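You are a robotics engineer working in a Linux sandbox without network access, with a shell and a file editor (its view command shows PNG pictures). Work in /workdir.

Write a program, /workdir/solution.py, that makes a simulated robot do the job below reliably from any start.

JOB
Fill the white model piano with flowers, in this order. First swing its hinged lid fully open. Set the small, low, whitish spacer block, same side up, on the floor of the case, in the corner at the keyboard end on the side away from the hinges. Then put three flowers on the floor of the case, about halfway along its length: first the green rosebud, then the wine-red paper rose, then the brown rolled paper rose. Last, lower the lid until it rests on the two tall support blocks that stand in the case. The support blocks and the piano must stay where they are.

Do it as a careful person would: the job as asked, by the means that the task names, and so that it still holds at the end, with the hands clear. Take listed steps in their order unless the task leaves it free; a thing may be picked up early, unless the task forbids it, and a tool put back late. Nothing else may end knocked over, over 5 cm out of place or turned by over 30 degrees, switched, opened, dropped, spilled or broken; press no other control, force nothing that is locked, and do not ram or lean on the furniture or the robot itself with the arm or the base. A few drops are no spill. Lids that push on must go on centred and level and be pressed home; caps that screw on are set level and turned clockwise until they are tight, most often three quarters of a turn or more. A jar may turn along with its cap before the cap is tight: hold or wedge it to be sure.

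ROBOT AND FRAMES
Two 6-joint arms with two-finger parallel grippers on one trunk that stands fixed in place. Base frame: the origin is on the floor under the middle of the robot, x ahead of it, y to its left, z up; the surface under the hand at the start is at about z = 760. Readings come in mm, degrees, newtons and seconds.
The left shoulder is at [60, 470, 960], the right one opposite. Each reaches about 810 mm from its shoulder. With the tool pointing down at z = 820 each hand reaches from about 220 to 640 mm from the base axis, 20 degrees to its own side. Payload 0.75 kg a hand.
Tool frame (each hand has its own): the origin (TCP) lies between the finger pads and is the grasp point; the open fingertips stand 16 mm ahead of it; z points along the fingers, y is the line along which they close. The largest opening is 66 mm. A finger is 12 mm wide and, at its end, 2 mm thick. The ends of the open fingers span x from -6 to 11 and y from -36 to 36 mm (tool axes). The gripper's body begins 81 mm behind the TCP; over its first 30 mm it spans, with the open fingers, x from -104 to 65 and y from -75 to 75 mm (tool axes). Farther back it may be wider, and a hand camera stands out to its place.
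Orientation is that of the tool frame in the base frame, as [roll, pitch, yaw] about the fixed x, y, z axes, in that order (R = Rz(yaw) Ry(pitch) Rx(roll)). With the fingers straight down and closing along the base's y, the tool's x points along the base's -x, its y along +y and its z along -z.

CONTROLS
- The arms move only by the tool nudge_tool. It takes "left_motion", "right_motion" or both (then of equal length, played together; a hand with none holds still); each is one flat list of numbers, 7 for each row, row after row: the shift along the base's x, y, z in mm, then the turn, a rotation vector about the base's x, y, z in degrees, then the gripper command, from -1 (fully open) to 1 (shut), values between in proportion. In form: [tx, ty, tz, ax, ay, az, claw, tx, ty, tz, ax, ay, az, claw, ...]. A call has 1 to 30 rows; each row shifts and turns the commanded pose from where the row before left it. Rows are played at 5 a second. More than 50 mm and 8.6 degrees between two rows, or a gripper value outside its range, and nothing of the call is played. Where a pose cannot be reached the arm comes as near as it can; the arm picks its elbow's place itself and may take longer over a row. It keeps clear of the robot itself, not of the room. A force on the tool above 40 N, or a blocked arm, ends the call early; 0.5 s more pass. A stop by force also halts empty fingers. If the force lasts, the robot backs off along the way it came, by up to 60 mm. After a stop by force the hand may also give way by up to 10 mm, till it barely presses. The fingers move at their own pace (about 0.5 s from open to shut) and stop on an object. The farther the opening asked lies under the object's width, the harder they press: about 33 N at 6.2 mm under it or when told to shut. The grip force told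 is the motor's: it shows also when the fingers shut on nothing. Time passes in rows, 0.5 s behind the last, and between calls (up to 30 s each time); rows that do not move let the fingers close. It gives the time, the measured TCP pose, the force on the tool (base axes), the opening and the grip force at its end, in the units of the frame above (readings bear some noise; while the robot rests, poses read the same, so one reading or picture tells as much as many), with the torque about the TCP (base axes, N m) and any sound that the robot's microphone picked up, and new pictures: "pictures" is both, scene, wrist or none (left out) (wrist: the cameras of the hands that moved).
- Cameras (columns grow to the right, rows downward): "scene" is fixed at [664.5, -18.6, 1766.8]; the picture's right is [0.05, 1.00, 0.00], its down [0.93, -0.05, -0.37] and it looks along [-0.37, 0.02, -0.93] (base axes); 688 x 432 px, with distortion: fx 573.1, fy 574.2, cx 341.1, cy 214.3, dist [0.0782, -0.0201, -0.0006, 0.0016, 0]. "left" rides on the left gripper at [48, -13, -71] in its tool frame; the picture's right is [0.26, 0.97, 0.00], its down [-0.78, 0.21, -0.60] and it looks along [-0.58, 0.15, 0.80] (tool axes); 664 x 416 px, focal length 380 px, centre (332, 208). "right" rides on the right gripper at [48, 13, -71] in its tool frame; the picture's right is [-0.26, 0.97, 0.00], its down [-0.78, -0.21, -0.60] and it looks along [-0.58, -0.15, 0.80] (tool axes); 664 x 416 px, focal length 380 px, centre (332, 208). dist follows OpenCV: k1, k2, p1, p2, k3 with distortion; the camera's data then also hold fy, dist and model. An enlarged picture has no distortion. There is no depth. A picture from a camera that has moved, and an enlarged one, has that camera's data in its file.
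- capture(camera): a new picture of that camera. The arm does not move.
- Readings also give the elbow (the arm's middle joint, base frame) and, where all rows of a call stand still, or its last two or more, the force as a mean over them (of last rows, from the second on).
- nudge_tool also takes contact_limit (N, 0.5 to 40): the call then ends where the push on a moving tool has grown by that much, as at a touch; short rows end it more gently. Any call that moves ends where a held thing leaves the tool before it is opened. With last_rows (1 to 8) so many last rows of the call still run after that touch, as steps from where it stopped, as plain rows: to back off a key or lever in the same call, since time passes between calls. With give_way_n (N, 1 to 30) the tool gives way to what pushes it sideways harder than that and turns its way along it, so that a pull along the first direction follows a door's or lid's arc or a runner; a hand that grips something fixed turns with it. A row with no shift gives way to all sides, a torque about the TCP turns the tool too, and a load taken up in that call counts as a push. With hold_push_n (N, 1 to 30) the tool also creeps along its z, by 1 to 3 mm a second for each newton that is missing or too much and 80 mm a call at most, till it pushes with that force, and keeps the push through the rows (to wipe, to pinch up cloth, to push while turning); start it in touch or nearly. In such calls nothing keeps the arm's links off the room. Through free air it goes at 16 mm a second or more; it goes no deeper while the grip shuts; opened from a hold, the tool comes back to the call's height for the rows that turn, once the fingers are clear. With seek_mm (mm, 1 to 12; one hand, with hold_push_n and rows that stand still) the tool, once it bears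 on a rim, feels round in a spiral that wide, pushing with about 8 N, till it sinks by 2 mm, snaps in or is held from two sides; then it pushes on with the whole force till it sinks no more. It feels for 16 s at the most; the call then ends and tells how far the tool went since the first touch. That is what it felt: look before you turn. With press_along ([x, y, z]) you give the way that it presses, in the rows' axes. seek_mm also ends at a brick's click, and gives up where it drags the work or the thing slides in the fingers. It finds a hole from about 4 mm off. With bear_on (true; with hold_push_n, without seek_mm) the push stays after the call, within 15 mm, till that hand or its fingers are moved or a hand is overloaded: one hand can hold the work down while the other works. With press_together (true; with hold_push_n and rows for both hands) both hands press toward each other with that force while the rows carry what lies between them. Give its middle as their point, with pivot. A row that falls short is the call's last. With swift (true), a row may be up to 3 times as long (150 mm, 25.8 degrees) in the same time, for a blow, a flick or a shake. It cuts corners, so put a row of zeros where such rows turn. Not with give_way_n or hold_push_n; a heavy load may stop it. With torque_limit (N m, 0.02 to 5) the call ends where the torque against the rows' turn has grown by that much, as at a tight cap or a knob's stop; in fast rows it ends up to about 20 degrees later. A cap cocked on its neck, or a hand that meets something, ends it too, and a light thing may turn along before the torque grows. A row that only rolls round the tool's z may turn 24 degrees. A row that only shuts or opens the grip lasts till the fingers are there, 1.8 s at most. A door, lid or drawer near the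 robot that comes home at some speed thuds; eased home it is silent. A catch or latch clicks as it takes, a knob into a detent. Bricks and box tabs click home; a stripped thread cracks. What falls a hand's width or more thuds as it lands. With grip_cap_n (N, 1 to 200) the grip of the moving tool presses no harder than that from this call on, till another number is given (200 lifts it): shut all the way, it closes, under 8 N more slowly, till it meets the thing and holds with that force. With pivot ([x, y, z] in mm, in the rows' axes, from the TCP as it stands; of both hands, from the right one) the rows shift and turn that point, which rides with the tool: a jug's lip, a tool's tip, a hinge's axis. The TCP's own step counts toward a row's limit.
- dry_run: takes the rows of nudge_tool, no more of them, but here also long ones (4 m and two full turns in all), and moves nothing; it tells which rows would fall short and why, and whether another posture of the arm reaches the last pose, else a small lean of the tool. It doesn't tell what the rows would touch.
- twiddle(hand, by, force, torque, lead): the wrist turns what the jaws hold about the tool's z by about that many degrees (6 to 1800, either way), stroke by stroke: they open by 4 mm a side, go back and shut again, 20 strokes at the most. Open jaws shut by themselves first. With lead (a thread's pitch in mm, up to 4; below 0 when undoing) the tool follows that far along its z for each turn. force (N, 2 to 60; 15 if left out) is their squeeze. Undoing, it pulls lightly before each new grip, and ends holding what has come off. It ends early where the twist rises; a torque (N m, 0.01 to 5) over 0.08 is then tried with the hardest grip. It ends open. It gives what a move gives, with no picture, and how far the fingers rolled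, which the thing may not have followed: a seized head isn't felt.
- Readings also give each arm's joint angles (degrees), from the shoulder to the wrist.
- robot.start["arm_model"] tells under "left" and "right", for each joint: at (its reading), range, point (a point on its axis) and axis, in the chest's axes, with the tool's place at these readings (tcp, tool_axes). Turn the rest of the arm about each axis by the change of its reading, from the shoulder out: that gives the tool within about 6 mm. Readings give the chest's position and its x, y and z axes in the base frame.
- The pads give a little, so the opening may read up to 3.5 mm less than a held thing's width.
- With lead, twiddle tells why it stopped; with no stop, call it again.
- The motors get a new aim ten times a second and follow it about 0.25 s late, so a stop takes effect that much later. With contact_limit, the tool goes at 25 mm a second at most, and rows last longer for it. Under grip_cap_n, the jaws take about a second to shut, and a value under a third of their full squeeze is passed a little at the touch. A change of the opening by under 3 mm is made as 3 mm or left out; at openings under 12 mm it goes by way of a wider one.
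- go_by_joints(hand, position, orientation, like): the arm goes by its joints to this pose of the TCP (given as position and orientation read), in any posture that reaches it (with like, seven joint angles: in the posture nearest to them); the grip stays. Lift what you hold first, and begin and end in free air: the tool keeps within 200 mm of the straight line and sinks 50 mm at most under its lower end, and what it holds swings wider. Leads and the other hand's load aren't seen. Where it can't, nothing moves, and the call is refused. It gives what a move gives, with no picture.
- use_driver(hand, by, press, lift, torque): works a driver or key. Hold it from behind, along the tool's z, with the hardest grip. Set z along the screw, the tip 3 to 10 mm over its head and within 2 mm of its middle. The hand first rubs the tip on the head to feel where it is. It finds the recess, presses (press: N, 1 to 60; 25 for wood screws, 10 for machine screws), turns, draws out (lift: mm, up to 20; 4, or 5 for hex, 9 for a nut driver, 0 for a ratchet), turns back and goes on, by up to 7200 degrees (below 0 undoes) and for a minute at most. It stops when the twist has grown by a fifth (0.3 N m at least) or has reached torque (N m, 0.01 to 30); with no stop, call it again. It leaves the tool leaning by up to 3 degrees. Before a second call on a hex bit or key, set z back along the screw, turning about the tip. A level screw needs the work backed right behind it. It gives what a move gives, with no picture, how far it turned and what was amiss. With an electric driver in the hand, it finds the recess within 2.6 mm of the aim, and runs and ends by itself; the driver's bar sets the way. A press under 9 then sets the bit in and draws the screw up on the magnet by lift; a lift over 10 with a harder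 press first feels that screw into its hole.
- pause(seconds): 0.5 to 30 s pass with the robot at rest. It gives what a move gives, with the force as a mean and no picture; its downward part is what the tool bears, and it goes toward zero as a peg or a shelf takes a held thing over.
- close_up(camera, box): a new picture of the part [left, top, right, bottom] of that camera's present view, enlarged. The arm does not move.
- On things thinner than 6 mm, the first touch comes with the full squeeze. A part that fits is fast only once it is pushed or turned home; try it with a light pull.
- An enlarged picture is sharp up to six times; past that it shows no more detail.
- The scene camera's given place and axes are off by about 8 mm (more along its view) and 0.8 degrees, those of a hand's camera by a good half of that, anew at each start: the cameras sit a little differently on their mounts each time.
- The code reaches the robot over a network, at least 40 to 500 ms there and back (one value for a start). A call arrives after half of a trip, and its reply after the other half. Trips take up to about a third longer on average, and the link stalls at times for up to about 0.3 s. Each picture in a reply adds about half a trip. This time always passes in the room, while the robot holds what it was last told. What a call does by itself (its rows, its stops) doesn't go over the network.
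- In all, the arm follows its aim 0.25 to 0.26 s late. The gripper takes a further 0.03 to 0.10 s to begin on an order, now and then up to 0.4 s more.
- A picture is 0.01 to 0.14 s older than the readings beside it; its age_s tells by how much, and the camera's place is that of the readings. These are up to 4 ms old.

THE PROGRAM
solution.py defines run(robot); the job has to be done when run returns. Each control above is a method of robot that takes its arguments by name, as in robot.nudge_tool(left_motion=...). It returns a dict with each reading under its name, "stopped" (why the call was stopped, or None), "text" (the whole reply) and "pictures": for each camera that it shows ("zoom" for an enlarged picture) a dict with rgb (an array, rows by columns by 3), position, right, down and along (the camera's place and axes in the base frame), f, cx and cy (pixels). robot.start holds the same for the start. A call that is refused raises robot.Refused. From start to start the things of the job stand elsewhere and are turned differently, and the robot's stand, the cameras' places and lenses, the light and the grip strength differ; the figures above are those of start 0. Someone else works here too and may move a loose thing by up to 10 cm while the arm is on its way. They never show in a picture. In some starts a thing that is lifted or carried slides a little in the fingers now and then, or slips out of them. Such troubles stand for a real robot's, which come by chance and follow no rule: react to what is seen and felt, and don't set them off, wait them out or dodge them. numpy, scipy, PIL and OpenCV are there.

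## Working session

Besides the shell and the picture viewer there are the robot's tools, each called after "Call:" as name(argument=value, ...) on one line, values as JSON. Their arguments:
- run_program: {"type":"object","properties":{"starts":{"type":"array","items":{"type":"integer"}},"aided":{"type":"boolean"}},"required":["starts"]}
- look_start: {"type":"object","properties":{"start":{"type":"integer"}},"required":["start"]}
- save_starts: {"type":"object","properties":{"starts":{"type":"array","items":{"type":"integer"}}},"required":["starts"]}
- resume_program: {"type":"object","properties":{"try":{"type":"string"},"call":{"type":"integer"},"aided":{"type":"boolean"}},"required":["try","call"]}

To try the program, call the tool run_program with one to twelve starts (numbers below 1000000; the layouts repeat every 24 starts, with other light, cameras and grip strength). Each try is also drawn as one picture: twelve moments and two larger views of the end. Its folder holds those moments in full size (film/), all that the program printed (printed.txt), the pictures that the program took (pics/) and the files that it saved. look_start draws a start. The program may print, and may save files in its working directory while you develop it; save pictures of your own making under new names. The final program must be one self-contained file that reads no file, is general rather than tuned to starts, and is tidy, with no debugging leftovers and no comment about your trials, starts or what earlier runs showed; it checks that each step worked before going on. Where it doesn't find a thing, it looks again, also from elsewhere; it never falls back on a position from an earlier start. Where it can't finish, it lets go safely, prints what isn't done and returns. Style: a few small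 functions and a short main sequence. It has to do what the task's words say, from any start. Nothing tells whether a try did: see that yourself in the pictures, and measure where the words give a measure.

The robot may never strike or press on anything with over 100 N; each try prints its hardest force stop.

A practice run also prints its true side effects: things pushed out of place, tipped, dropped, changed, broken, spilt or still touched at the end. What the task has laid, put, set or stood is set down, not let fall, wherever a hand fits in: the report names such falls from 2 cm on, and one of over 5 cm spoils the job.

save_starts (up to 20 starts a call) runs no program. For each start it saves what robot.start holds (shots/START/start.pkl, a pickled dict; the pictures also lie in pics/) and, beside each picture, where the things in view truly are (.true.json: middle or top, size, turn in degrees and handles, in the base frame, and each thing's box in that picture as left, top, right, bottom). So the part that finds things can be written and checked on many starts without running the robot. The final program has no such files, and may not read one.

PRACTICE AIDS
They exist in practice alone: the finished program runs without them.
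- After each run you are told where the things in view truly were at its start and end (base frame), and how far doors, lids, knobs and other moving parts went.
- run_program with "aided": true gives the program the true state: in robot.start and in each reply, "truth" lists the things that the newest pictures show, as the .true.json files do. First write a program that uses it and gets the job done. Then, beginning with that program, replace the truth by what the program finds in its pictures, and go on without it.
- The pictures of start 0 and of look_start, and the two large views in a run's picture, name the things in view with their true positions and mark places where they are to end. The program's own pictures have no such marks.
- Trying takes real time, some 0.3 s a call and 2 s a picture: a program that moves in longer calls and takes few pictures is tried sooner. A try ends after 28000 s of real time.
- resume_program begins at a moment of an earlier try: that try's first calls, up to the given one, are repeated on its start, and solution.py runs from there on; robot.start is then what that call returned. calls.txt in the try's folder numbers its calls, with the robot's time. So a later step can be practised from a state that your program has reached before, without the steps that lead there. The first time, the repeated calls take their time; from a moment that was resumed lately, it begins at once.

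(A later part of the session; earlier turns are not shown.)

```bash
cd /workdir; cat > solution.py <<'E'
import numpy as np, pickle, os, sys, time
from scipy.spatial.transform import Rotation as Rot
LOG=[]
def pose(r,h):
    return np.array(r[h+'_position']),Rot.from_euler('xyz',r[h+'_orientation'],degrees=True).as_matrix()
def toolR(head,tilt,roll=0):
    return (Rot.from_euler('z',head,degrees=True)*Rot.from_euler('y',-tilt,degrees=True)).as_matrix()@np.diag([-1.,1,-1])@Rot.from_euler('z',roll,degrees=True).as_matrix()
def run(robot):
    print(os.getcwd(),os.path.exists('/workdir/dev'),[a for a in dir(robot) if a[0]!='_'])
    cmd={h:pose(robot.start,h) for h in('left','right')}
    LOG.append(robot.start)
    def go(h,p,R,g=-1,pic='wrist',**k):
        p0,R0=cmd[h]; d=np.array(p,float)-p0; w=Rot.from_matrix(R@R0.T).as_rotvec(degrees=True)
        n=int(max(np.linalg.norm(d)/30,np.linalg.norm(w)/7))+1
        rows=[*(d/n),*(w/n),g]*n+[0,0,0,0,0,0,g]*2
        t=time.time()
        r=robot.nudge_tool(**{h+'_motion':[float(v) for v in rows]},pictures=pic,**k)
        cmd[h]=(np.array(p,float),R); q,Q=pose(r,h)
        print(h,p,'err',(q-p).round(1),Rot.from_matrix(Q@R.T).as_rotvec(degrees=True).round(1),r[h+'_ft_force'],r[h+'_joint angles'],r[h+'_width'],r['stopped'],round(time.time()-t,1))
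        LOG.append(r); return r
    for box in ([200,240,400,430],[250,245,365,317],[205,280,320,352],[400,340,515,412]):
        r=robot.close_up(camera='scene',box=box); LOG.append(r)
        print({a:(b.shape if a=='rgb' else b) for a,b in r['pictures']['zoom'].items()})
    print(r['text'])
    r=go('right',[380,-180,960],toolR(45,0)); print(r['text'])
    go('right',[380,-180,960],toolR(45,0),pic='none')
    go('right',[380,-180,960],toolR(45,0),g=1)
    go('right',[380,-180,960],toolR(45,0),g=0)
    go('right',[380,-180,900],toolR(45,20))
    go('right',[360,-140,880],toolR(45,45))
    go('right',[465,-206,860],toolR(45,0))
    go('right',[465,-206,815],toolR(45,0))
    go('right',[465,-206,980],toolR(45,0),pic='none')
    go('left',[500,200,900],toolR(-30,15))
    go('left',[540,190,820],toolR(-30,15),pic='both')
    pickle.dump(LOG,open('log.pkl','wb'))
E
```

```text
(no output)
```

Call:
run_program(starts=[0], aided=true)

```text
start 0: the program ran to its end; ended at 21 s after 15 calls; force stops 0; side effects: none; picture: runs/003_start0/film.png
truly, at the start (base frame, mm): piano lid middle [499.0, -68.0, 873.0], turned to 11.9 degrees (shut 12.0, open 96.0); low spacer block middle [465.0, -206.0, 768.0], turned 151.0 degrees; piano case front corner top [415.0, -68.0, 835.0], turned -135.0 degrees; green rosebud middle [376.0, -119.0, 773.0], turned -112.0 degrees; piano case top [513.0, -57.0, 835.0], turned -135.0 degrees; wine-red paper rose middle [416.0, -177.0, 774.0], turned -46.0 degrees; rolled paper rose middle [556.0, 184.0, 768.0], turned 31.0 degrees; tall support block middle [530.0, -124.0, 853.0], turned -135.0 degrees; model piano middle [488.0, -78.0, 808.0], turned -135.0 degrees
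truly, at the end (base frame, mm): piano lid middle [499.0, -68.0, 873.0], turned to 11.9 degrees (shut 12.0, open 96.0); low spacer block middle [465.0, -206.0, 768.0], turned 151.0 degrees; piano case front corner top [415.0, -68.0, 835.0], turned -135.0 degrees; green rosebud middle [376.0, -119.0, 773.0], turned -112.0 degrees; piano case top [513.0, -57.0, 835.0], turned -135.0 degrees; wine-red paper rose middle [416.0, -177.0, 774.0], turned -46.0 degrees; rolled paper rose middle [556.0, 184.0, 768.0], turned 31.0 degrees; tall support block middle [530.0, -124.0, 853.0], turned -135.0 degrees; model piano middle [488.0, -78.0, 808.0], turned -135.0 degrees; wooden plaque middle [742.0, 318.0, 764.0], turned -135.0 degrees; sanding block middle [530.0, -361.0, 775.0], turned -45.0 degrees; wooden craft stick middle [682.0, -110.0, 761.0], turned -49.0 degrees; glass mixing mat middle [800.0, 3.0, 762.0], turned -135.0 degrees; large wooden heart middle [741.0, -261.0, 761.0], turned -130.0 degrees; art brush middle [682.0, -407.0, 765.0], turned -45.0 degrees; art brush middle [701.0, -387.0, 765.0], turned -45.0 degrees
truly, parts that move: piano lid turns from 12 (shut) to 96 (open) degrees: 11.9 at the start, 11.9 to 11.9 on the way, 11.9 at the end
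0.9987, 0.    ]), 'down': array([ 0.926 , -0.0469, -0.3745]), 'along': array([-0.374 ,  0.0189, -0.9272]), 'f': 3469.3, 'cx': -352.5, 'cy': -751.1, 'age_s': 0.037, 'rgb': (433, 688, 3)}
6.05 times; it has an f, cx and cy of its own
right [380, -180, 960] err [-1.3 -0.6  7.1] [0.8 0.3 0.2] [0.2, 1.6, 5.8] [41.8, 15.4, 0.0, 87.5, 0.9, 76.9, -3.6] 65.9 None 2.2
time: 2.8
left_position: [276.7, 87.4, 1112.6]
left_orientation: [179.5, -0.3, 179.9]
left_ft_force: [-3.9, 9.1, -8.9]
left_mean force: [-5.72, 10.55, -8.89]
left_torque: [-0.27, -0.3, 0.0]
left_width: 65.9
left_grasp_force: 0.0
left_joint angles: [60.4, 19.3, 0.0, 53.5, 0.1, 107.8, 60.3]
left_elbow: [137.2, 334.9, 1224.0]
right_position: [378.7, -180.6, 967.1]
right_orientation: [179.2, 0.4, -134.8]
right_ft_force: [0.2, 1.6, 5.8]
right_mean force: [1.22, 1.97, 5.43]
right_torque: [-0.29, 0.16, -0.02]
right_width: 65.9
right_grasp_force: 0.1
right_joint angles: [41.8, 15.4, 0.0, 87.5, 0.9, 76.9, -3.6]
right_elbow: [161.9, -379.1, 1233.0]
right joints allow a turn about the tool's z of: [170.0, -170.0]
chest position: [-0.0, -0.0, 960.1]
chest axes: [[1.0, 0.0, 0.0], [0.0, 1.0, 0.0], [0.0, 0.0, 1.0]]
right [380, -180, 960] err [-1.4 -0.8  6.6] [0.8 0.4 0.2] [0.5, 2.6, 5.5] [41.8, 15.4, 0.0, 87.5, 0.9, 76.9, -3.6] 65.9 None 0.9
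right [380, -180, 960] err [-1.5 -0.7  5. ] [0.8 0.7 0.3] [-1.3, -0.9, 3.0] [41.7, 15.6, 0.0, 87.6, 1.1, 76.9, -3.8] 0.0 None 1.5
right [380, -180, 960] err [-1.3 -0.7  3.9] [0.9 0.6 0.2] [3.7, 2.5, 4.7] [41.7, 15.6, 0.0, 87.8, 1.1, 76.5, -3.8] 33.0 None 1.4
right [380, -180, 900] err [-3.1 -2.9 -9. ] [-0.8  2.   0.5] [12.4, 11.3, -3.6] [41.2, 10.7, 0.0, 112.2, 3.4, 39.3, -6.5] 65.9 None 1.5
right [360, -140, 880] err [ 0.7 -7.8 -1.6] [-2.3  3.5  0.5] [8.6, 8.2, -2.5] [47.2, 8.7, 0.0, 128.0, -10.7, 2.5, 12.5] 65.9 None 1.6
right [465, -206, 860] err [-3.2 -7.   2.3] [-1.3  3.1 -0. ] [-17.1, -9.7, 0.5] [32.3, 32.8, 0.0, 80.4, 0.7, 70.1, -12.9] 65.9 None 2.2
right [465, -206, 815] err [-0.1 -5.6  6.9] [-1.   2.7 -0. ] [1.4, 0.9, 6.2] [32.3, 36.6, 0.0, 82.1, 0.6, 64.1, -13.0] 65.9 None 1.4
right [465, -206, 980] err [ -0.8  -5.4 -17.3] [-2.5  5.2  0.3] [-0.1, 0.5, -8.3] [32.4, 29.8, 0.0, 65.8, 0.6, 90.1, -13.0] 65.9 None 1.6
left [500, 200, 900] err [-2.9  1.7  5.8] [-0.7  0.5 -0.2] [-2.4, 0.2, 4.8] [31.3, 25.1, 0.0, 85.9, 0.7, 54.1, 0.8] 65.9 None 2.6
left [540, 190, 820] err [-7.1  3.1  1.3] [-0.4  1.2 -0.3] [-14.5, 6.8, 3.4] [30.0, 38.8, 0.0, 79.3, 1.3, 47.7, -1.0] 65.9 None 2.1
```

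```bash
cd /workdir; ls runs/003_start0 runs/003_start0/pics; head -c 600 runs/003_start0/printed.txt; echo; head -c 500 runs/003_start0/calls.txt; cat > dev/mont.py <<'E'
import sys
from PIL import Image,ImageDraw
def mont(files,out,cols=2,scale=1.0):
    ims=[Image.open(f).convert('RGB') if isinstance(f,str) else Image.fromarray(f) for f in files]
    w=int(max(i.width for i in ims)*scale);h=int(max(i.height for i in ims)*scale)
    M=Image.new('RGB',(w*cols,h*((len(ims)+cols-1)//cols)))
    for i,im in enumerate(ims):
        im=im.resize((int(im.width*scale),int(im.height*scale)),Image.LANCZOS)
        if isinstance(files[i],str): ImageDraw.Draw(im).text((3,3),files[i].split('/')[-1],fill=(255,255,0))
        M.paste(im,(w*(i%cols),h*(i//cols)))
    M.save(out)
if __name__=='__main__':
    mont(sys.argv[4:],sys.argv[1],int(sys.argv[2]),float(sys.argv[3]))
E
python3 dev/mont.py view/a.png 2 1 runs/003_start0/pics/*zoom*.png; python3 dev/mont.py view/b.png 3 0.75 $(ls runs/003_start0/pics/*{right,left}.png | grep -v 000_ | sort | head -9)
```

```text
runs/003_start0:
calls.txt
film
film.png
log.pkl
pics
printed.txt
solution.py

runs/003_start0/pics:
000_left.json
000_left.png
000_right.json
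000_right.png
000_scene.json
000_scene.png
001_zoom.json
001_zoom.png
002_zoom.json
002_zoom.png
003_zoom.json
003_zoom.png
004_zoom.json
004_zoom.png
005_right.json
005_right.png
007_right.json
007_right.png
009_right.json
009_right.png
010_right.json
010_right.png
011_right.json
011_right.png
012_right.json
012_right.png
014_right.json
014_right.png
016_left.json
016_left.png
018_left.json
018_left.png
018_scene.json
018_scene.png
/workdir/runs/003_start0 True ['Refused', 'start']
{'position': array([ 664.5,  -18.6, 1766.8]), 'right': array([0.0505, 0.9987, 0.    ]), 'down': array([ 0.926 , -0.0469, -0.3745]), 'along': array([-0.374 ,  0.0189, -0.9272]), 'f': 1323.4, 'cx': 438.4, 'cy': -59.2, 'age_s': 0.048, 'rgb': (433, 688, 3)}
{'position': array([ 664.5,  -18.6, 1766.8]), 'right': array([0.0505, 0.9987, 0.    ]), 'down': array([ 0.926 , -0.0469, -0.3745]), 'along': array([-0.374 ,  0.0189, -0.9272]), 'f': 3433.2, 'cx': 545.0, 'cy': -181.5, 'age_s': 0.048, 'rgb': (433, 688, 3)}
{'position': array([ 664.5,  -18.6, 1766
1 0.1 s close_up
2 0.2 s close_up
3 0.3 s close_up
4 0.4 s close_up
5 2.8 s nudge_tool
6 4.0 s nudge_tool
7 5.5 s nudge_tool
8 6.9 s nudge_tool
9 8.5 s nudge_tool
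10 9.9 s nudge_tool
11 12.5 s nudge_tool
12 13.9 s nudge_tool
13 16.1 s nudge_tool
14 19.2 s nudge_tool
15 21.1 s nudge_tool
```

View /workdir/view/a.png

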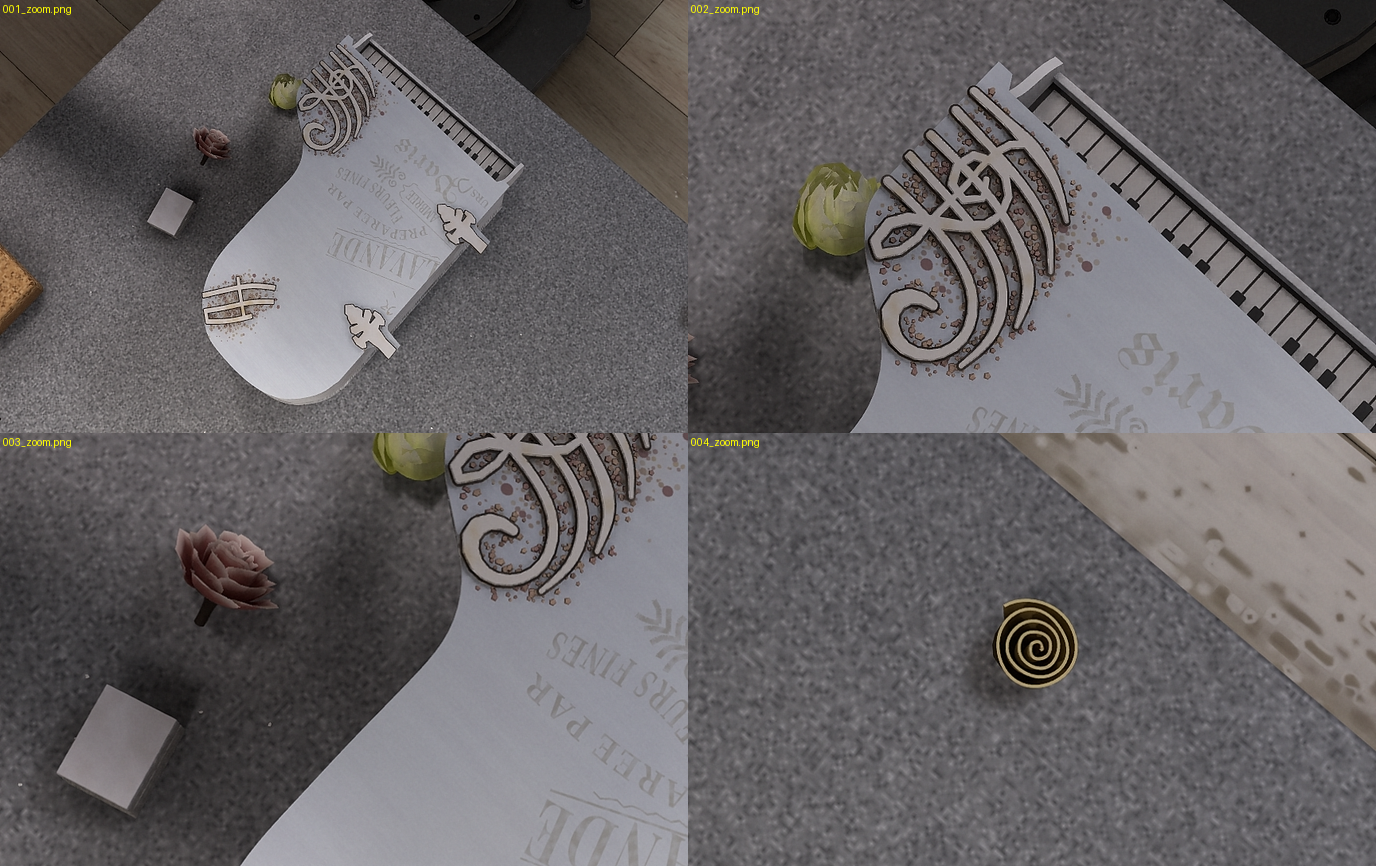

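View /workdir/view/b.png

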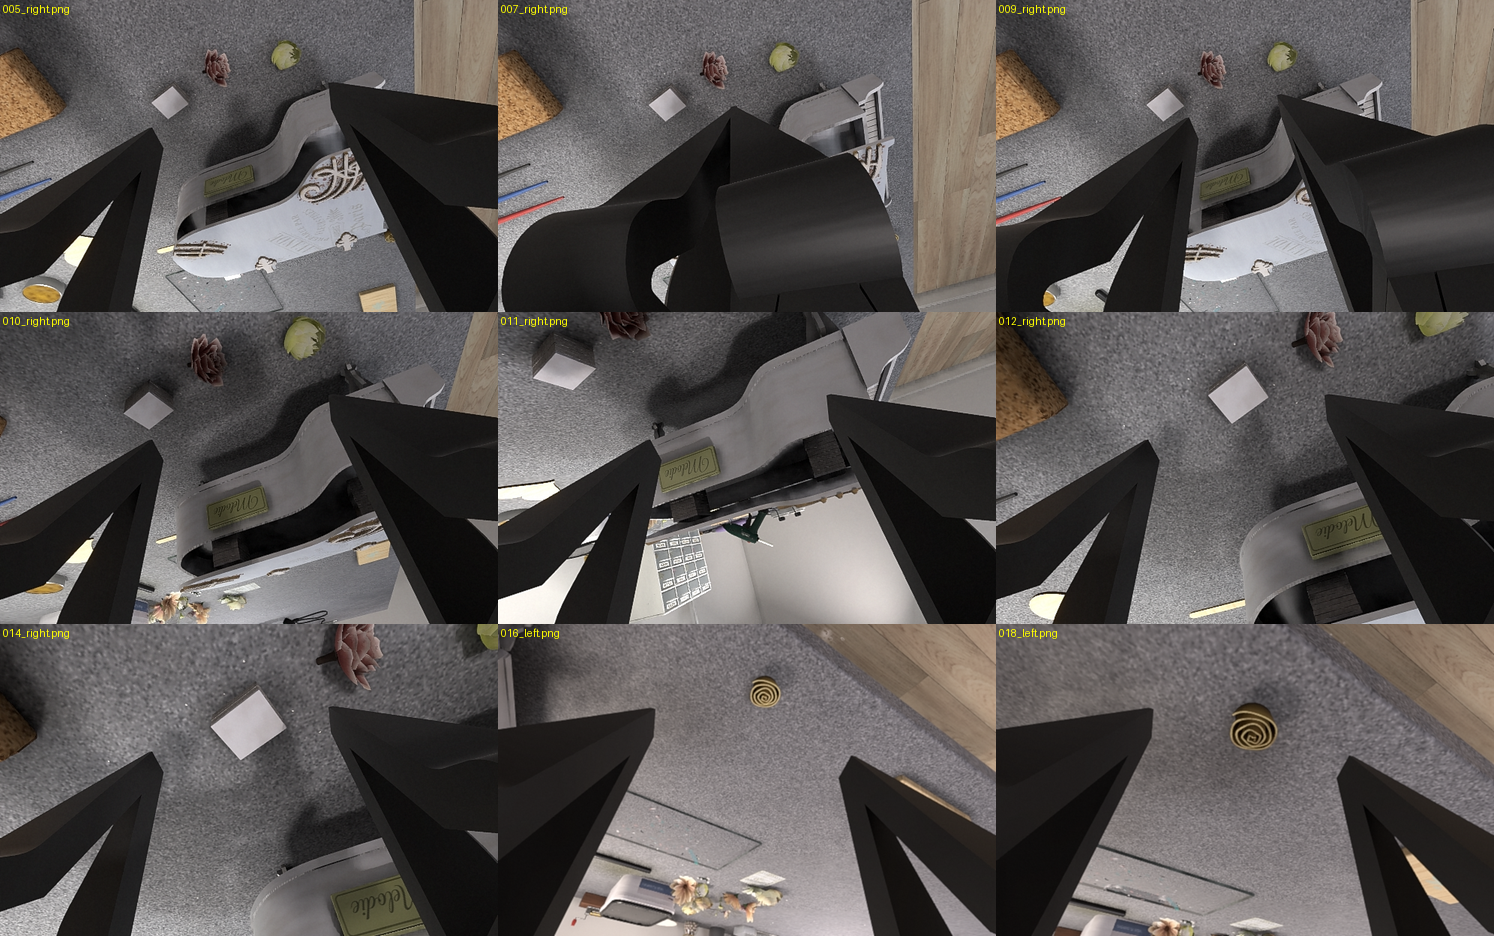

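```bash
cd /workdir; cat > dev/t1.py <<'E'
import pickle,numpy as np,cv2,time
from scipy.spatial.transform import Rotation as Rot
L=pickle.load(open('runs/003_start0/log.pkl','rb'))
def KRt(p):
    R=np.array([p['right'],p['down'],p['along']]);u,_,v=np.linalg.svd(R);R=u@v
    return np.array([[p['f'],0,p['cx']-.5],[0,p['f'],p['cy']-.5],[0,0,1]]),R,np.array(p['position'])
S=0.6;X0,Y0=200,-450;N=(1100,1300)
def ortho(rgb,K,R,c,z=760):
    H=K@R@np.array([[S,0,X0-c[0]],[0,S,Y0-c[1]],[0,0,z-c[2]]])
    g=cv2.warpPerspective(rgb,H,N,flags=cv2.INTER_CUBIC|cv2.WARP_INVERSE_MAP)
    m=cv2.warpPerspective(np.ones(rgb.shape[:2],np.uint8),H,N,flags=cv2.INTER_NEAREST|cv2.WARP_INVERSE_MAP)
    return g,m,H
def band(rgb):
    g=np.log(rgb.astype(np.float32).mean(2)+8)
    d=cv2.GaussianBlur(g,(0,0),1.2)-cv2.GaussianBlur(g,(0,0),4)
    return d/np.sqrt(cv2.GaussianBlur(d*d,(0,0),5)+1e-5)
z=L[1]['pictures']['zoom'];M,mm,_=ortho(z['rgb'],*KRt(z));B=band(M)
for r in L[5:]:
    if 'right' not in r['pictures']: continue
    p=r['pictures']['right'];K,R,c=KRt(p);R0,c0=R,c
    t=time.time()
    for it,(h,w) in enumerate(((20,70),(20,8),(20,4))):
        g,m,H=ortho(p['rgb'],K,R,c);b=band(g);m=cv2.erode(m&mm,np.ones((2*h,2*h),np.uint8))
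        P=[];U=[];Sx=[]
        for y in range(h+w,N[1]-h-w,24):
            for x in range(h+w,N[0]-h-w,24):
                if not m[y,x]: continue
                s=cv2.matchTemplate(B[y-h-w:y+h+w+1,x-h-w:x+h+w+1],b[y-h:y+h+1,x-h:x+h+1],cv2.TM_CCOEFF_NORMED)
                _,v,_,(i,j)=cv2.minMaxLoc(s)
                if v<0.4 or min(i,j)==0 or max(i,j)==2*w: continue
                di=.5*(s[j,i-1]-s[j,i+1])/(s[j,i-1]-2*v+s[j,i+1]);dj=.5*(s[j-1,i]-s[j+1,i])/(s[j-1,i]-2*v+s[j+1,i])
                P.append([X0+S*(x+i+di-w),Y0+S*(y+j+dj-w),760]);u=H@[x,y,1];U.append(u[:2]/u[2]);Sx.append(v)
        P=np.array(P);U=np.array(U)
        Hh,inl=cv2.findHomography(U,P[:,:2],cv2.RANSAC,1.5 if it==0 else .7);inl=inl.ravel()>0
        ok,rv,tv=cv2.solvePnP(P[inl],U[inl],K,None,cv2.Rodrigues(R)[0],(-R@c).reshape(3,1),True)
        R=cv2.Rodrigues(rv)[0];c=(-R.T@tv).ravel()
        q=(P[inl]-c)@R.T@K.T;e=q[:,:2]/q[:,2:]-U[inl]
        print(it,len(P),inl.sum(),np.median(np.array(Sx)[inl]).round(2),e.std().round(2),end=' | ')
    D=R.T@R0;tcp=np.array(r['right_position'])
    print('tcp err',(c+D@(tcp-c0)-tcp).round(1),'rot',Rot.from_matrix(D).as_rotvec(degrees=True).round(2),round(time.time()-t,1))
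E
python3 dev/t1.py
```

```text
0 142 118 0.56 0.25 | 1 147 147 0.94 0.08 | 2 145 145 0.94 0.08 | tcp err [-0.4 -5.6  7.7] rot [ 3.12  3.36 -4.65] 0.9
0 195 134 0.55 0.24 | 1 195 193 0.94 0.11 | 2 192 192 0.94 0.11 | tcp err [-0.4 -5.9  7.8] rot [ 3.16  3.33 -4.64] 0.8
0 148 119 0.55 0.25 | 1 151 149 0.95 0.08 | 2 147 147 0.96 0.07 | tcp err [-0.5 -5.6  7.7] rot [ 3.11  3.34 -4.7 ] 0.9
0 39 12 0.44 0.8 | 1 74 74 0.78 0.16 | 2 96 95 0.93 0.08 | tcp err [ 2.  -9.3  5.8] rot [ 3.33  3.56 -5.95] 0.8
0 32 5 0.43 9.72 | Traceback (most recent call last):
  File "/workdir/dev/t1.py", line 34, in <module>
    Hh,inl=cv2.findHomography(U,P[:,:2],cv2.RANSAC,1.5 if it==0 else .7);inl=inl.ravel()>0
                                ~^^^^^^
IndexError: too many indices for array: array is 1-dimensional, but 2 were indexed
```

```bash
cd /workdir; cat > dev/kin.py <<'E'
import numpy as np
from scipy.spatial.transform import Rotation as Rot
import cv2
def rotm(v): return cv2.Rodrigues(np.asarray(v,float))[0]
def rotv(R): return Rot.from_matrix(R).as_rotvec()
J=[0,1,3,4,5,6]
class Chain:
    def __init__(s,start,h):
        m=start['arm_model'][h];c=np.array(start['chest position'])
        s.q0=np.radians(m['at'])[J];s.rng=np.radians(m['range'])[J]
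        s.pt=np.array(m['point'])[J]+c;s.ax=np.array(m['axis'])[J];s.ax/=np.linalg.norm(s.ax,axis=1)[:,None]
        s.p0=np.array(m['tcp'])+c;s.R0=Rot.from_matrix(np.array(m['tool_axes']).T).as_matrix()
    def fk(s,q,jac=False):
        R=np.eye(3);t=np.zeros(3);A=[];P=[]
        for a,p,d in zip(s.ax,s.pt,q-s.q0):
            A.append(R@a);P.append(R@p+t);r=rotm(a*d);t=t+R@(p-r@p);R=R@r
        p=R@s.p0+t;A=np.array(A);P=np.array(P)
        if jac: return p,R@s.R0,np.vstack([np.cross(A,p-P).T,A.T]),A,P
        return p,R@s.R0
    def ik(s,p,R,q):
        q=q.copy()
        for _ in range(60):
            a,B,Jm,_,_=s.fk(q,True);W=np.array([1,1,1,200,200,200])
            e=np.r_[p-a,rotv(R@B.T)]*W;Jm=Jm*W[:,None]
            if np.linalg.norm(e)<.02:break
            d=np.linalg.solve(Jm.T@Jm+25*np.eye(6),Jm.T@e);q+=d*min(1,.4/abs(d).max())
        return q,np.linalg.norm(e)
def pose(r,h):
    return np.array(r[h+'_position']),Rot.from_euler('xyz',r[h+'_orientation'],degrees=True).as_matrix()
def toolR(head,tilt,roll=0):
    return (Rot.from_euler('z',head,degrees=True)*Rot.from_euler('y',-tilt,degrees=True)).as_matrix()@np.diag([-1.,1,-1])@Rot.from_euler('z',roll,degrees=True).as_matrix()
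def joints(r,h): return np.radians(r[h+'_joint angles'])[J]
E
cat > solution.py <<'E'
import numpy as np, pickle, os, sys, time
sys.path.insert(0,'/workdir/dev')
from kin import *
np.set_printoptions(suppress=True,linewidth=200)
LOG=[]
def run(robot):
    cmd={h:pose(robot.start,h) for h in('left','right')}
    C={h:Chain(robot.start,h) for h in cmd}
    def go(h,p,R,g=-1,still=2,sp=30,**k):
        p0,R0=cmd[h]; d=np.array(p,float)-p0; w=Rot.from_matrix(R@R0.T).as_rotvec(degrees=True)
        n=int(max(np.linalg.norm(d)/sp,np.linalg.norm(w)/7))+1
        rows=[*(d/n),*(w/n),g]*n+[0,0,0,0,0,0,g]*still
        r=robot.nudge_tool(**{h+'_motion':[float(v) for v in rows]},**k)
        cmd[h]=(np.array(p,float),R); show(r,h)
    def show(r,h):
        p,R=cmd[h];q,Q=pose(r,h);j=joints(r,h);jc,_=C[h].ik(p,R,j)
        print(r['time'],p,'err',(q-p).round(1),'dq',np.degrees(j-jc).round(1),'fk',(C[h].fk(j)[0]-q).round(1),r[h+'_ft_force'],r['stopped'] or '')
    h='right';R=toolR(45,0)
    go(h,[380,-260,900],R)
    for i in range(3): show(robot.pause(seconds=2),h)
    for i in range(2): go(h,[380,-260,900],R,still=10)
    for z in (897,894,891,888,885,888,891,894,897,900,903,906): go(h,[380,-260,z],R)
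    go(h,[380,-260,980],R)
    for i in range(3): show(robot.pause(seconds=3),h)
    go(h,[380,-260,900],R,sp=5)
    go(h,[380,-260,980],R,sp=5)
    go(h,[380,-260,900],R,contact_limit=20)
    go(h,[380,-260,900],R)
    go(h,[420,-300,900],R)
    go(h,[380,-260,900],R)
    go(h,[420,-220,900],R)
    go(h,[380,-260,900],R)
    go(h,[380,-260,900],toolR(45,0,40))
    go(h,[380,-260,900],R)
    show(robot.pause(seconds=20),h)
E
```

```text
(no output)
```

Call:
run_program(starts=[0], aided=true)

```text
start 0: the program ran to its end; ended at 87 s after 33 calls; force stops 0; side effects: none; picture: runs/004_start0/film.png
truly, at the start (base frame, mm): piano lid middle [499.0, -68.0, 873.0], turned to 11.9 degrees (shut 12.0, open 96.0); low spacer block middle [465.0, -206.0, 768.0], turned 151.0 degrees; piano case front corner top [415.0, -68.0, 835.0], turned -135.0 degrees; green rosebud middle [376.0, -119.0, 773.0], turned -112.0 degrees; piano case top [513.0, -57.0, 835.0], turned -135.0 degrees; wine-red paper rose middle [416.0, -177.0, 774.0], turned -46.0 degrees; rolled paper rose middle [556.0, 184.0, 768.0], turned 31.0 degrees; tall support block middle [530.0, -124.0, 853.0], turned -135.0 degrees; model piano middle [488.0, -78.0, 808.0], turned -135.0 degrees
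truly, at the end (base frame, mm): piano lid middle [499.0, -68.0, 873.0], turned to 11.9 degrees (shut 12.0, open 96.0); low spacer block middle [465.0, -206.0, 768.0], turned 151.0 degrees; piano case front corner top [415.0, -68.0, 835.0], turned -135.0 degrees; green rosebud middle [376.0, -119.0, 773.0], turned -112.0 degrees; piano case top [513.0, -57.0, 835.0], turned -135.0 degrees; wine-red paper rose middle [416.0, -177.0, 774.0], turned -46.0 degrees; rolled paper rose middle [556.0, 184.0, 768.0], turned 31.0 degrees; tall support block middle [530.0, -124.0, 853.0], turned -135.0 degrees; sanding block middle [530.0, -361.0, 775.0], turned -45.0 degrees; model piano middle [488.0, -78.0, 808.0], turned -135.0 degrees; wooden craft stick middle [682.0, -110.0, 761.0], turned -49.0 degrees; sponge middle [647.0, -484.0, 776.0]; art brush middle [682.0, -407.0, 765.0], turned -45.0 degrees; art brush middle [701.0, -387.0, 765.0], turned -45.0 degrees; art brush middle [721.0, -368.0, 765.0], turned -45.0 degrees; large wooden heart middle [741.0, -261.0, 761.0], turned -130.0 degrees
truly, parts that move: piano lid turns from 12 (shut) to 96 (open) degrees: 11.9 at the start, 11.9 to 11.9 on the way, 11.9 at the end
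] err [-4.3 -3.5  1.1] dq [-0.6 -0.5  0.5  1.1  0.9 -1. ] fk [-0.2  0.1  0.1] [-6.9, -3.8, -2.3] 
25.7 [ 380. -260.  894.] err [-5.4 -4.2 -1.8] dq [-0.6 -0.3  0.8  1.1  0.7 -1. ] fk [-0.3  0.   0. ] [-5.9, -4.1, -4.4] 
26.9 [ 380. -260.  897.] err [-5.6 -4.1 -3.6] dq [-0.6  0.   0.7  1.1  0.7 -1. ] fk [ 0.  -0.   0.2] [-4.9, -3.9, -5.5] 
28.1 [ 380. -260.  900.] err [-6.2 -4.7 -5.6] dq [-0.6  0.3  0.8  1.1  0.8 -1. ] fk [-0.1  0.1  0.2] [-4.3, -0.8, -6.9] 
29.3 [ 380. -260.  903.] err [-5.8 -4.4 -6.6] dq [-0.6  0.5  0.7  1.1  0.8 -1. ] fk [-0.3  0.   0. ] [-3.1, -2.6, -7.6] 
30.4 [ 380. -260.  906.] err [-6.2 -4.6 -8.1] dq [-0.6  0.7  0.7  1.1  0.8 -1. ] fk [-0.2 -0.   0.1] [-1.7, -0.7, -8.8] 
32.0 [ 380. -260.  980.] err [ -3.8  -2.5 -10.1] dq [-0.6  1.3  0.4  1.   1.  -0.9] fk [-0.1 -0.5 -0.3] [0.3, 1.3, -9.3] 
35.6 [ 380. -260.  980.] err [-3.3 -2.3 -8.9] dq [-0.6  1.2  0.2  1.   1.  -0.9] fk [ 0.2 -0.2  0.2] [1.6, 2.0, -7.2] 
39.1 [ 380. -260.  980.] err [-2.6 -2.1 -7.5] dq [-0.6  1.1  0.1  1.   1.1 -0.9] fk [-0.4 -0.4 -0.1] [4.5, 2.1, -6.1] 
42.7 [ 380. -260.  980.] err [-2.6 -2.2 -6.7] dq [-0.6  1.  -0.   1.   1.1 -0.9] fk [-0.  -0.   0.3] [4.3, 3.1, -4.9] 
47.1 [ 380. -260.  900.] err [-1.1 -2.2  7.4] dq [-0.7 -1.  -0.2  1.   1.2 -0.9] fk [ 0.3 -0.   0.3] [1.6, 0.4, 6.3] 
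51.4 [ 380. -260.  980.] err [ -3.4  -2.9 -10.4] dq [-0.6  1.3  0.3  1.   0.9 -0.9] fk [0.2 0.3 0.5] [1.6, 0.1, -9.6] 
55.6 [ 380. -260.  900.] err [-1.  -2.   7.5] dq [-0.7 -1.  -0.2  1.   1.2 -1. ] fk [ 0.2 -0.2  0.2] [1.7, 0.7, 6.6] 
56.8 [ 380. -260.  900.] err [-1.3 -2.1  7.2] dq [-0.6 -1.  -0.1  1.   1.2 -1. ] fk [-0.4  0.1  0. ] [1.0, 0.7, 6.3] 
58.1 [ 420. -300.  900.] err [-5.6 -2.6  2.9] dq [-0.5 -1.   0.8  1.   0.9 -0.9] fk [-0.2 -0.3  0.3] [-14.3, -5.4, -2.1] 
59.5 [ 380. -260.  900.] err [-2.1 -4.3 -7.3] dq [-0.8  1.2 -0.1  1.   1.1 -1.3] fk [-0.5  0.2 -0. ] [15.1, 8.4, -2.5] 
60.9 [ 420. -220.  900.] err [-3.8 -4.9  2.6] dq [-0.7 -0.9  0.9  1.   0.6 -1. ] fk [-0.  -0.1 -0. ] [-13.7, -9.8, -1.4] 
62.2 [ 380. -260.  900.] err [-3.9 -2.3 -7.8] dq [-0.5  1.1  0.   1.   1.  -1. ] fk [ 0.1 -0.3  0.7] [13.9, 10.4, -2.4] 
64.4 [ 380. -260.  900.] err [-3.3 -3.7 -6.6] dq [-0.5  0.5  0.7  0.7 -0.  -1. ] fk [-0.1  0.3  0.2] [14.9, 9.4, -2.2] 
66.6 [ 380. -260.  900.] err [-5.6 -4.1 -6. ] dq [-0.7  0.4  0.7  1.3  0.8 -1. ] fk [-0.3 -0.2  0.4] [-2.5, -0.4, -6.2] 
87.2 [ 380. -260.  900.] err [-3.8 -3.3 -2.4] dq [-0.7  0.1  0.3  1.3  0.9 -1.1] fk [-0.1  0.2  0.5] [2.8, 1.7, -2.3]
```

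```bash
cd /workdir; cat $(ls -d runs/* | tail -1)/printed.txt
```

```text
3.0 [ 380. -260.  900.] err [-1.8 -1.   6.7] dq [-0.5 -1.  -0.1  1.1  1.1 -1. ] fk [-0.1  0.   0.5] [0.6, 1.7, 6.0] 
5.5 [ 380. -260.  900.] err [-2.1 -1.5  6.3] dq [-0.5 -0.9  0.   1.1  1.  -1. ] fk [-0.1  0.4 -0.2] [-0.1, 1.8, 6.5] 
8.1 [ 380. -260.  900.] err [-2.4 -1.8  5.5] dq [-0.6 -0.9  0.1  1.1  1.  -1. ] fk [ 0.  -0.2  0.1] [0.2, 0.8, 3.1] 
10.7 [ 380. -260.  900.] err [-2.7 -2.1  5. ] dq [-0.6 -0.8  0.1  1.1  1.  -1. ] fk [ 0.3  0.  -0. ] [-0.6, 0.1, 4.3] 
13.4 [ 380. -260.  900.] err [-2.9 -2.2  4.4] dq [-0.6 -0.8  0.2  1.1  1.  -1. ] fk [-0.  -0.2  0.1] [-1.7, 0.1, 3.6] 
16.3 [ 380. -260.  900.] err [-3.  -2.4  4.1] dq [-0.6 -0.8  0.2  1.1  1.  -1. ] fk [0.1 0.  0.4] [-1.4, -0.3, 2.1] 
17.5 [ 380. -260.  897.] err [-1.8 -1.9  6.4] dq [-0.6 -1.  -0.1  1.1  1.1 -1. ] fk [-0.   0.2  0.5] [-0.3, 0.0, 5.5] 
18.6 [ 380. -260.  894.] err [-1.3 -1.7  7. ] dq [-0.6 -1.1 -0.1  1.1  1.1 -1. ] fk [-0.2  0.2  0.6] [1.7, 1.7, 6.4] 
19.8 [ 380. -260.  891.] err [-1.9 -2.1  7.1] dq [-0.6 -1.1  0.   1.1  1.1 -1. ] fk [-0.   0.3  0.3] [1.9, 1.5, 6.8] 
21.0 [ 380. -260.  888.] err [-1.7 -1.8  7.2] dq [-0.6 -1.1  0.   1.1  1.  -1. ] fk [0.2 0.3 0.3] [2.3, 0.6, 6.6] 
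22.1 [ 380. -260.  885.] err [-1.7 -1.9  7.2] dq [-0.6 -1.1  0.1  1.1  1.  -1. ] fk [-0.1  0.1 -0. ] [1.6, 0.7, 6.3] 
23.3 [ 380. -260.  888.] err [-2.9 -2.8  3.9] dq [-0.6 -0.8  0.3  1.1  0.9 -1. ] fk [-0.1  0.3  0.3] [-7.2, -2.9, -0.1] 
24.5 [ 380. -260.  891.] err [-4.3 -3.5  1.1] dq [-0.6 -0.5  0.5  1.1  0.9 -1. ] fk [-0.2  0.1  0.1] [-6.9, -3.8, -2.3] 
25.7 [ 380. -260.  894.] err [-5.4 -4.2 -1.8] dq [-0.6 -0.3  0.8  1.1  0.7 -1. ] fk [-0.3  0.   0. ] [-5.9, -4.1, -4.4] 
26.9 [ 380. -260.  897.] err [-5.6 -4.1 -3.6] dq [-0.6  0.   0.7  1.1  0.7 -1. ] fk [ 0.  -0.   0.2] [-4.9, -3.9, -5.5] 
28.1 [ 380. -260.  900.] err [-6.2 -4.7 -5.6] dq [-0.6  0.3  0.8  1.1  0.8 -1. ] fk [-0.1  0.1  0.2] [-4.3, -0.8, -6.9] 
29.3 [ 380. -260.  903.] err [-5.8 -4.4 -6.6] dq [-0.6  0.5  0.7  1.1  0.8 -1. ] fk [-0.3  0.   0. ] [-3.1, -2.6, -7.6] 
30.4 [ 380. -260.  906.] err [-6.2 -4.6 -8.1] dq [-0.6  0.7  0.7  1.1  0.8 -1. ] fk [-0.2 -0.   0.1] [-1.7, -0.7, -8.8] 
32.0 [ 380. -260.  980.] err [ -3.8  -2.5 -10.1] dq [-0.6  1.3  0.4  1.   1.  -0.9] fk [-0.1 -0.5 -0.3] [0.3, 1.3, -9.3] 
35.6 [ 380. -260.  980.] err [-3.3 -2.3 -8.9] dq [-0.6  1.2  0.2  1.   1.  -0.9] fk [ 0.2 -0.2  0.2] [1.6, 2.0, -7.2] 
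39.1 [ 380. -260.  980.] err [-2.6 -2.1 -7.5] dq [-0.6  1.1  0.1  1.   1.1 -0.9] fk [-0.4 -0.4 -0.1] [4.5, 2.1, -6.1] 
42.7 [ 380. -260.  980.] err [-2.6 -2.2 -6.7] dq [-0.6  1.  -0.   1.   1.1 -0.9] fk [-0.  -0.   0.3] [4.3, 3.1, -4.9] 
47.1 [ 380. -260.  900.] err [-1.1 -2.2  7.4] dq [-0.7 -1.  -0.2  1.   1.2 -0.9] fk [ 0.3 -0.   0.3] [1.6, 0.4, 6.3] 
51.4 [ 380. -260.  980.] err [ -3.4  -2.9 -10.4] dq [-0.6  1.3  0.3  1.   0.9 -0.9] fk [0.2 0.3 0.5] [1.6, 0.1, -9.6] 
55.6 [ 380. -260.  900.] err [-1.  -2.   7.5] dq [-0.7 -1.  -0.2  1.   1.2 -1. ] fk [ 0.2 -0.2  0.2] [1.7, 0.7, 6.6] 
56.8 [ 380. -260.  900.] err [-1.3 -2.1  7.2] dq [-0.6 -1.  -0.1  1.   1.2 -1. ] fk [-0.4  0.1  0. ] [1.0, 0.7, 6.3] 
58.1 [ 420. -300.  900.] err [-5.6 -2.6  2.9] dq [-0.5 -1.   0.8  1.   0.9 -0.9] fk [-0.2 -0.3  0.3] [-14.3, -5.4, -2.1] 
59.5 [ 380. -260.  900.] err [-2.1 -4.3 -7.3] dq [-0.8  1.2 -0.1  1.   1.1 -1.3] fk [-0.5  0.2 -0. ] [15.1, 8.4, -2.5] 
60.9 [ 420. -220.  900.] err [-3.8 -4.9  2.6] dq [-0.7 -0.9  0.9  1.   0.6 -1. ] fk [-0.  -0.1 -0. ] [-13.7, -9.8, -1.4] 
62.2 [ 380. -260.  900.] err [-3.9 -2.3 -7.8] dq [-0.5  1.1  0.   1.   1.  -1. ] fk [ 0.1 -0.3  0.7] [13.9, 10.4, -2.4] 
64.4 [ 380. -260.  900.] err [-3.3 -3.7 -6.6] dq [-0.5  0.5  0.7  0.7 -0.  -1. ] fk [-0.1  0.3  0.2] [14.9, 9.4, -2.2] 
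66.6 [ 380. -260.  900.] err [-5.6 -4.1 -6. ] dq [-0.7  0.4  0.7  1.3  0.8 -1. ] fk [-0.3 -0.2  0.4] [-2.5, -0.4, -6.2] 
87.2 [ 380. -260.  900.] err [-3.8 -3.3 -2.4] dq [-0.7  0.1  0.3  1.3  0.9 -1.1] fk [-0.1  0.2  0.5] [2.8, 1.7, -2.3] 
```

```bash
cd /workdir
cat > dev/lib.py <<'E'
import numpy as np, cv2
from kin import *
TABLE=760.;CELL=.6;ORIGIN=np.array([180.,-440.]);SIZE=(1100,1400)
SLACK=np.radians([.15,1.15,.45,.1,.15,.1])
class View:
    def __init__(s,pic):
        s.rgb=pic['rgb'];s.c=np.array(pic['position'],float)
        s.R=Rot.from_matrix(np.array([pic['right'],pic['down'],pic['along']])).as_matrix()
        s.K=np.array([[pic['f'],0,pic['cx']-.5],[0,pic.get('fy',pic['f']),pic['cy']-.5],[0,0,1]])
    def project(s,P):
        q=(np.asarray(P,float)-s.c)@s.R.T@s.K.T;return q[...,:2]/q[...,2:]
    def rays(s,U):
        U=np.asarray(U,float);return np.concatenate([U,np.ones_like(U[...,:1])],-1)@np.linalg.inv(s.K).T@s.R
    def lift(s,U,z):
        d=s.rays(U);return s.c+d*((z-s.c[2])/d[...,2:])
    def flat(s,z=TABLE):
        H=s.K@s.R@np.array([[CELL,0,ORIGIN[0]-s.c[0]],[0,CELL,ORIGIN[1]-s.c[1]],[0,0,z-s.c[2]]])
        g=cv2.warpPerspective(s.rgb,H,SIZE,flags=cv2.INTER_CUBIC|cv2.WARP_INVERSE_MAP,borderMode=cv2.BORDER_REPLICATE)
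        m=cv2.warpPerspective(np.ones(s.rgb.shape[:2],np.uint8),H,SIZE,flags=cv2.INTER_NEAREST|cv2.WARP_INVERSE_MAP)
        ahead=H[2,0]*np.arange(SIZE[0])+H[2,1]*np.arange(SIZE[1])[:,None]+H[2,2]>0
        return g,(m>0)&ahead
def grain(rgb):
    g=np.log(cv2.cvtColor(rgb,cv2.COLOR_RGB2GRAY).astype(np.float32)+8)
    d=cv2.GaussianBlur(g,(0,0),1.2)-cv2.GaussianBlur(g,(0,0),4)
    return d/np.sqrt(cv2.GaussianBlur(d*d,(0,0),5)+1e-5)
def survey(robot,whole):
    h,w=whole.rgb.shape[:2];zoom=np.clip((whole.c[2]-TABLE)/whole.K[0,0]/CELL,1,6);tw,th=w/zoom,h/zoom
    g=np.mgrid[250:750:20,-330:330:20,TABLE:TABLE+1].reshape(3,-1).T
    U=whole.project(g);U=U[(U>0).all(1)&(U<[w,h]).all(1)]
    lo,hi=U.min(0),U.max(0);n=np.ceil((hi-lo)/[tw*.92,th*.92]).astype(int);out=[]
    for x in np.linspace(lo[0],max(lo[0],hi[0]-tw),n[0]):
        for y in np.linspace(lo[1],max(lo[1],hi[1]-th),n[1]):
            if ((U>[x,y])&(U<[x+tw,y+th])).all(1).sum()>10:
                out.append(robot.close_up(camera='scene',box=[int(x),int(y),int(min(w,x+tw)),int(min(h,y+th))]))
    return out
def mosaic(views,z=TABLE):
    M=np.zeros((SIZE[1],SIZE[0],3),np.uint8);seen=np.zeros(M.shape[:2],bool)
    for v in views:
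        g,m=v.flat(z);M[m]=g[m];seen|=m
    return M,seen
def matches(B,seen,view,w,step,h=16,least=.4):
    g,m=view.flat();b=grain(g);m=cv2.erode((m&seen).astype(np.uint8),np.ones((2*h,2*h),np.uint8))
    P=[];Q=[]
    for y in range(h+w,SIZE[1]-h-w,step):
        for x in range(h+w,SIZE[0]-h-w,step):
            if not m[y,x] or np.hypot(*(ORIGIN+CELL*np.array([x,y])-view.c[:2]))>2*(view.c[2]-TABLE): continue
            s=cv2.matchTemplate(B[y-h-w:y+h+w+1,x-h-w:x+h+w+1],b[y-h:y+h+1,x-h:x+h+1],cv2.TM_CCOEFF_NORMED)
            _,v,_,(i,j)=cv2.minMaxLoc(s)
            if v<least or min(i,j)==0 or max(i,j)==2*w: continue
            di=.5*(s[j,i-1]-s[j,i+1])/(s[j,i-1]-2*v+s[j,i+1]);dj=.5*(s[j-1,i]-s[j+1,i])/(s[j-1,i]-2*v+s[j+1,i])
            P.append([x+i+di-w,y+j+dj-w]);Q.append([x,y])
    f=lambda A:np.c_[ORIGIN+CELL*np.array(A).reshape(-1,2),np.full(len(A),TABLE)]
    return f(P),view.project(f(Q))
def register(B,seen,view):
    R0,c0=view.R,view.c;step=int(np.clip((c0[2]-TABLE)/8,12,36))
    for twist in (0,-4,4,-8,8):
        view.R,view.c=R0@rotm([0,0,np.radians(twist)]),c0
        for w,st,least,tol in ((70,int(step*1.3),.4,1.5),(8,step,.6,.6),(3,step,.7,.4)):
            P,U=matches(B,seen,view,w,st,least=least)
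            if len(P)<12:break
            H,inl=cv2.findHomography(view.lift(U,TABLE)[:,:2],P[:,:2],cv2.RANSAC,tol);inl=inl.ravel()>0
            if inl.sum()<10:break
            P,U=P[inl],U[inl]
            _,rv,tv=cv2.solvePnP(P,U,view.K,None,rotv(view.R).reshape(3,1),(-view.R@view.c).reshape(3,1),True)
            view.R=rotm(rv);view.c=(-view.R.T@tv).ravel()
            if np.linalg.norm(view.c-c0)>80:break
        else: return P,U
    view.R,view.c=R0,c0
class Arm:
    def __init__(s,robot,h,log):
        s.robot,s.h,s.log=robot,h,log;s.C=Chain(robot.start,h);s.q=joints(robot.start,h);s.lead=np.zeros(6);s.claw=-1
    def path(s,poses,speed=30):
        qs=[s.q];p0,R0=s.C.fk(s.q)
        for p,R in poses:
            d=np.array(p,float)-p0;w=rotv(R@R0.T);n=int(max(np.linalg.norm(d)/speed,np.linalg.norm(w)/np.radians(speed/6)))+1
            for i in range(1,n+1):
                q,e=s.C.ik(p0+d*i/n,rotm(w*i/n)@R0,qs[-1]);qs.append(q)
                if e>1: print('IK miss',e)
            p0,R0=np.array(p,float),R
        return qs
    def go(s,poses,claw=None,speed=30,**k):
        if claw is not None:s.claw=claw
        qs=s.path(poses,speed);cmd=[s.q+s.lead]
        for a,b in zip(qs,qs[1:]): cmd.append(b+SLACK*np.clip((b-a)/np.radians(.1),-1,1))
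        cmd+=[cmd[-1]]*3+[qs[-1]]
        F=[s.C.fk(q) for q in cmd]
        rows=[[*(b[0]-a[0]),*np.degrees(rotv(b[1]@a[1].T)),s.claw] for a,b in zip(F,F[1:])]
        for i in range(0,len(rows),30):
            r=s.robot.nudge_tool(**{s.h+'_motion':[float(v) for row in rows[i:i+30] for v in row]},**(k if i+30>=len(rows) else {}))
            if r['stopped']: print('STOP',r['stopped']);break
        s.q=joints(r,s.h);s.lead=np.clip(qs[-1]-s.q,-SLACK,SLACK)*0
        r['miss']=np.degrees(s.q-qs[-1]);r['hand']=s.h;r['dq']=np.degrees(qs[-1]-qs[-2]);s.log.append(r)
        return r
E
cat > solution.py <<'E'
import numpy as np, pickle, os, sys, time
sys.path.insert(0,'/workdir/dev')
from lib import *
np.set_printoptions(suppress=True,linewidth=200)
def run(robot):
    LOG=[robot.start];out=open('out.txt','w')
    A={h:Arm(robot,h,LOG) for h in('left','right')}
    def go(h,p,R,**k):
        r=A[h].go([(p,R)],**k);q,Q=pose(r,h)
        print(h,p,'err',(q-p).round(1),'miss',r['miss'].round(1),'dq',r['dq'].round(1),r[h+'_ft_force'],file=out,flush=True)
    try:
        go('right',[360,-440,1113],toolR(0,0));go('left',[360,440,1113],toolR(0,0),pictures='scene')
        LOG+=survey(robot,View(robot.start['pictures']['scene']))
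        W=dict(pictures='wrist')
        for p,a in (([380,-230,1000],(45,0)),([400,-230,900],(45,0)),([440,-250,830],(45,0)),([440,-250,860],(45,0,60)),([440,-200,900],(45,10,120)),([440,-200,900],(45,20,160)),
                    ([480,-100,1000],(45,20,160)),([480,-100,940],(45,20,160)),([420,-80,1000],(45,10,90)),([420,-80,940],(45,10,90)),([320,-80,980],(45,0,0)),([320,-100,900],(45,10,-40)),
                    ([400,-120,980],(45,10,-90)),([480,-120,1000],(45,20,-140)),([400,-200,980],(45,0,0))):
            go('right',p,toolR(*a),**W)
        go('right',[360,-440,1113],toolR(0,0))
        for p,a in (([450,150,1000],(-30,0)),([520,170,900],(-30,15)),([600,150,830],(-30,30)),([560,80,900],(-30,35)),([540,140,900],(-30,20,90)),([540,140,900],(-30,25,160)),([400,60,1000],(-45,10,90)),([300,-50,1000],(-60,15,0)),([300,-80,880],(-60,15,0)),([300,-50,1000],(-60,15,-60))):
            go('left',p,toolR(*a),**W)
    finally:
        pickle.dump(LOG,open('log.pkl','wb'))
E
```

```text
(no output)
```

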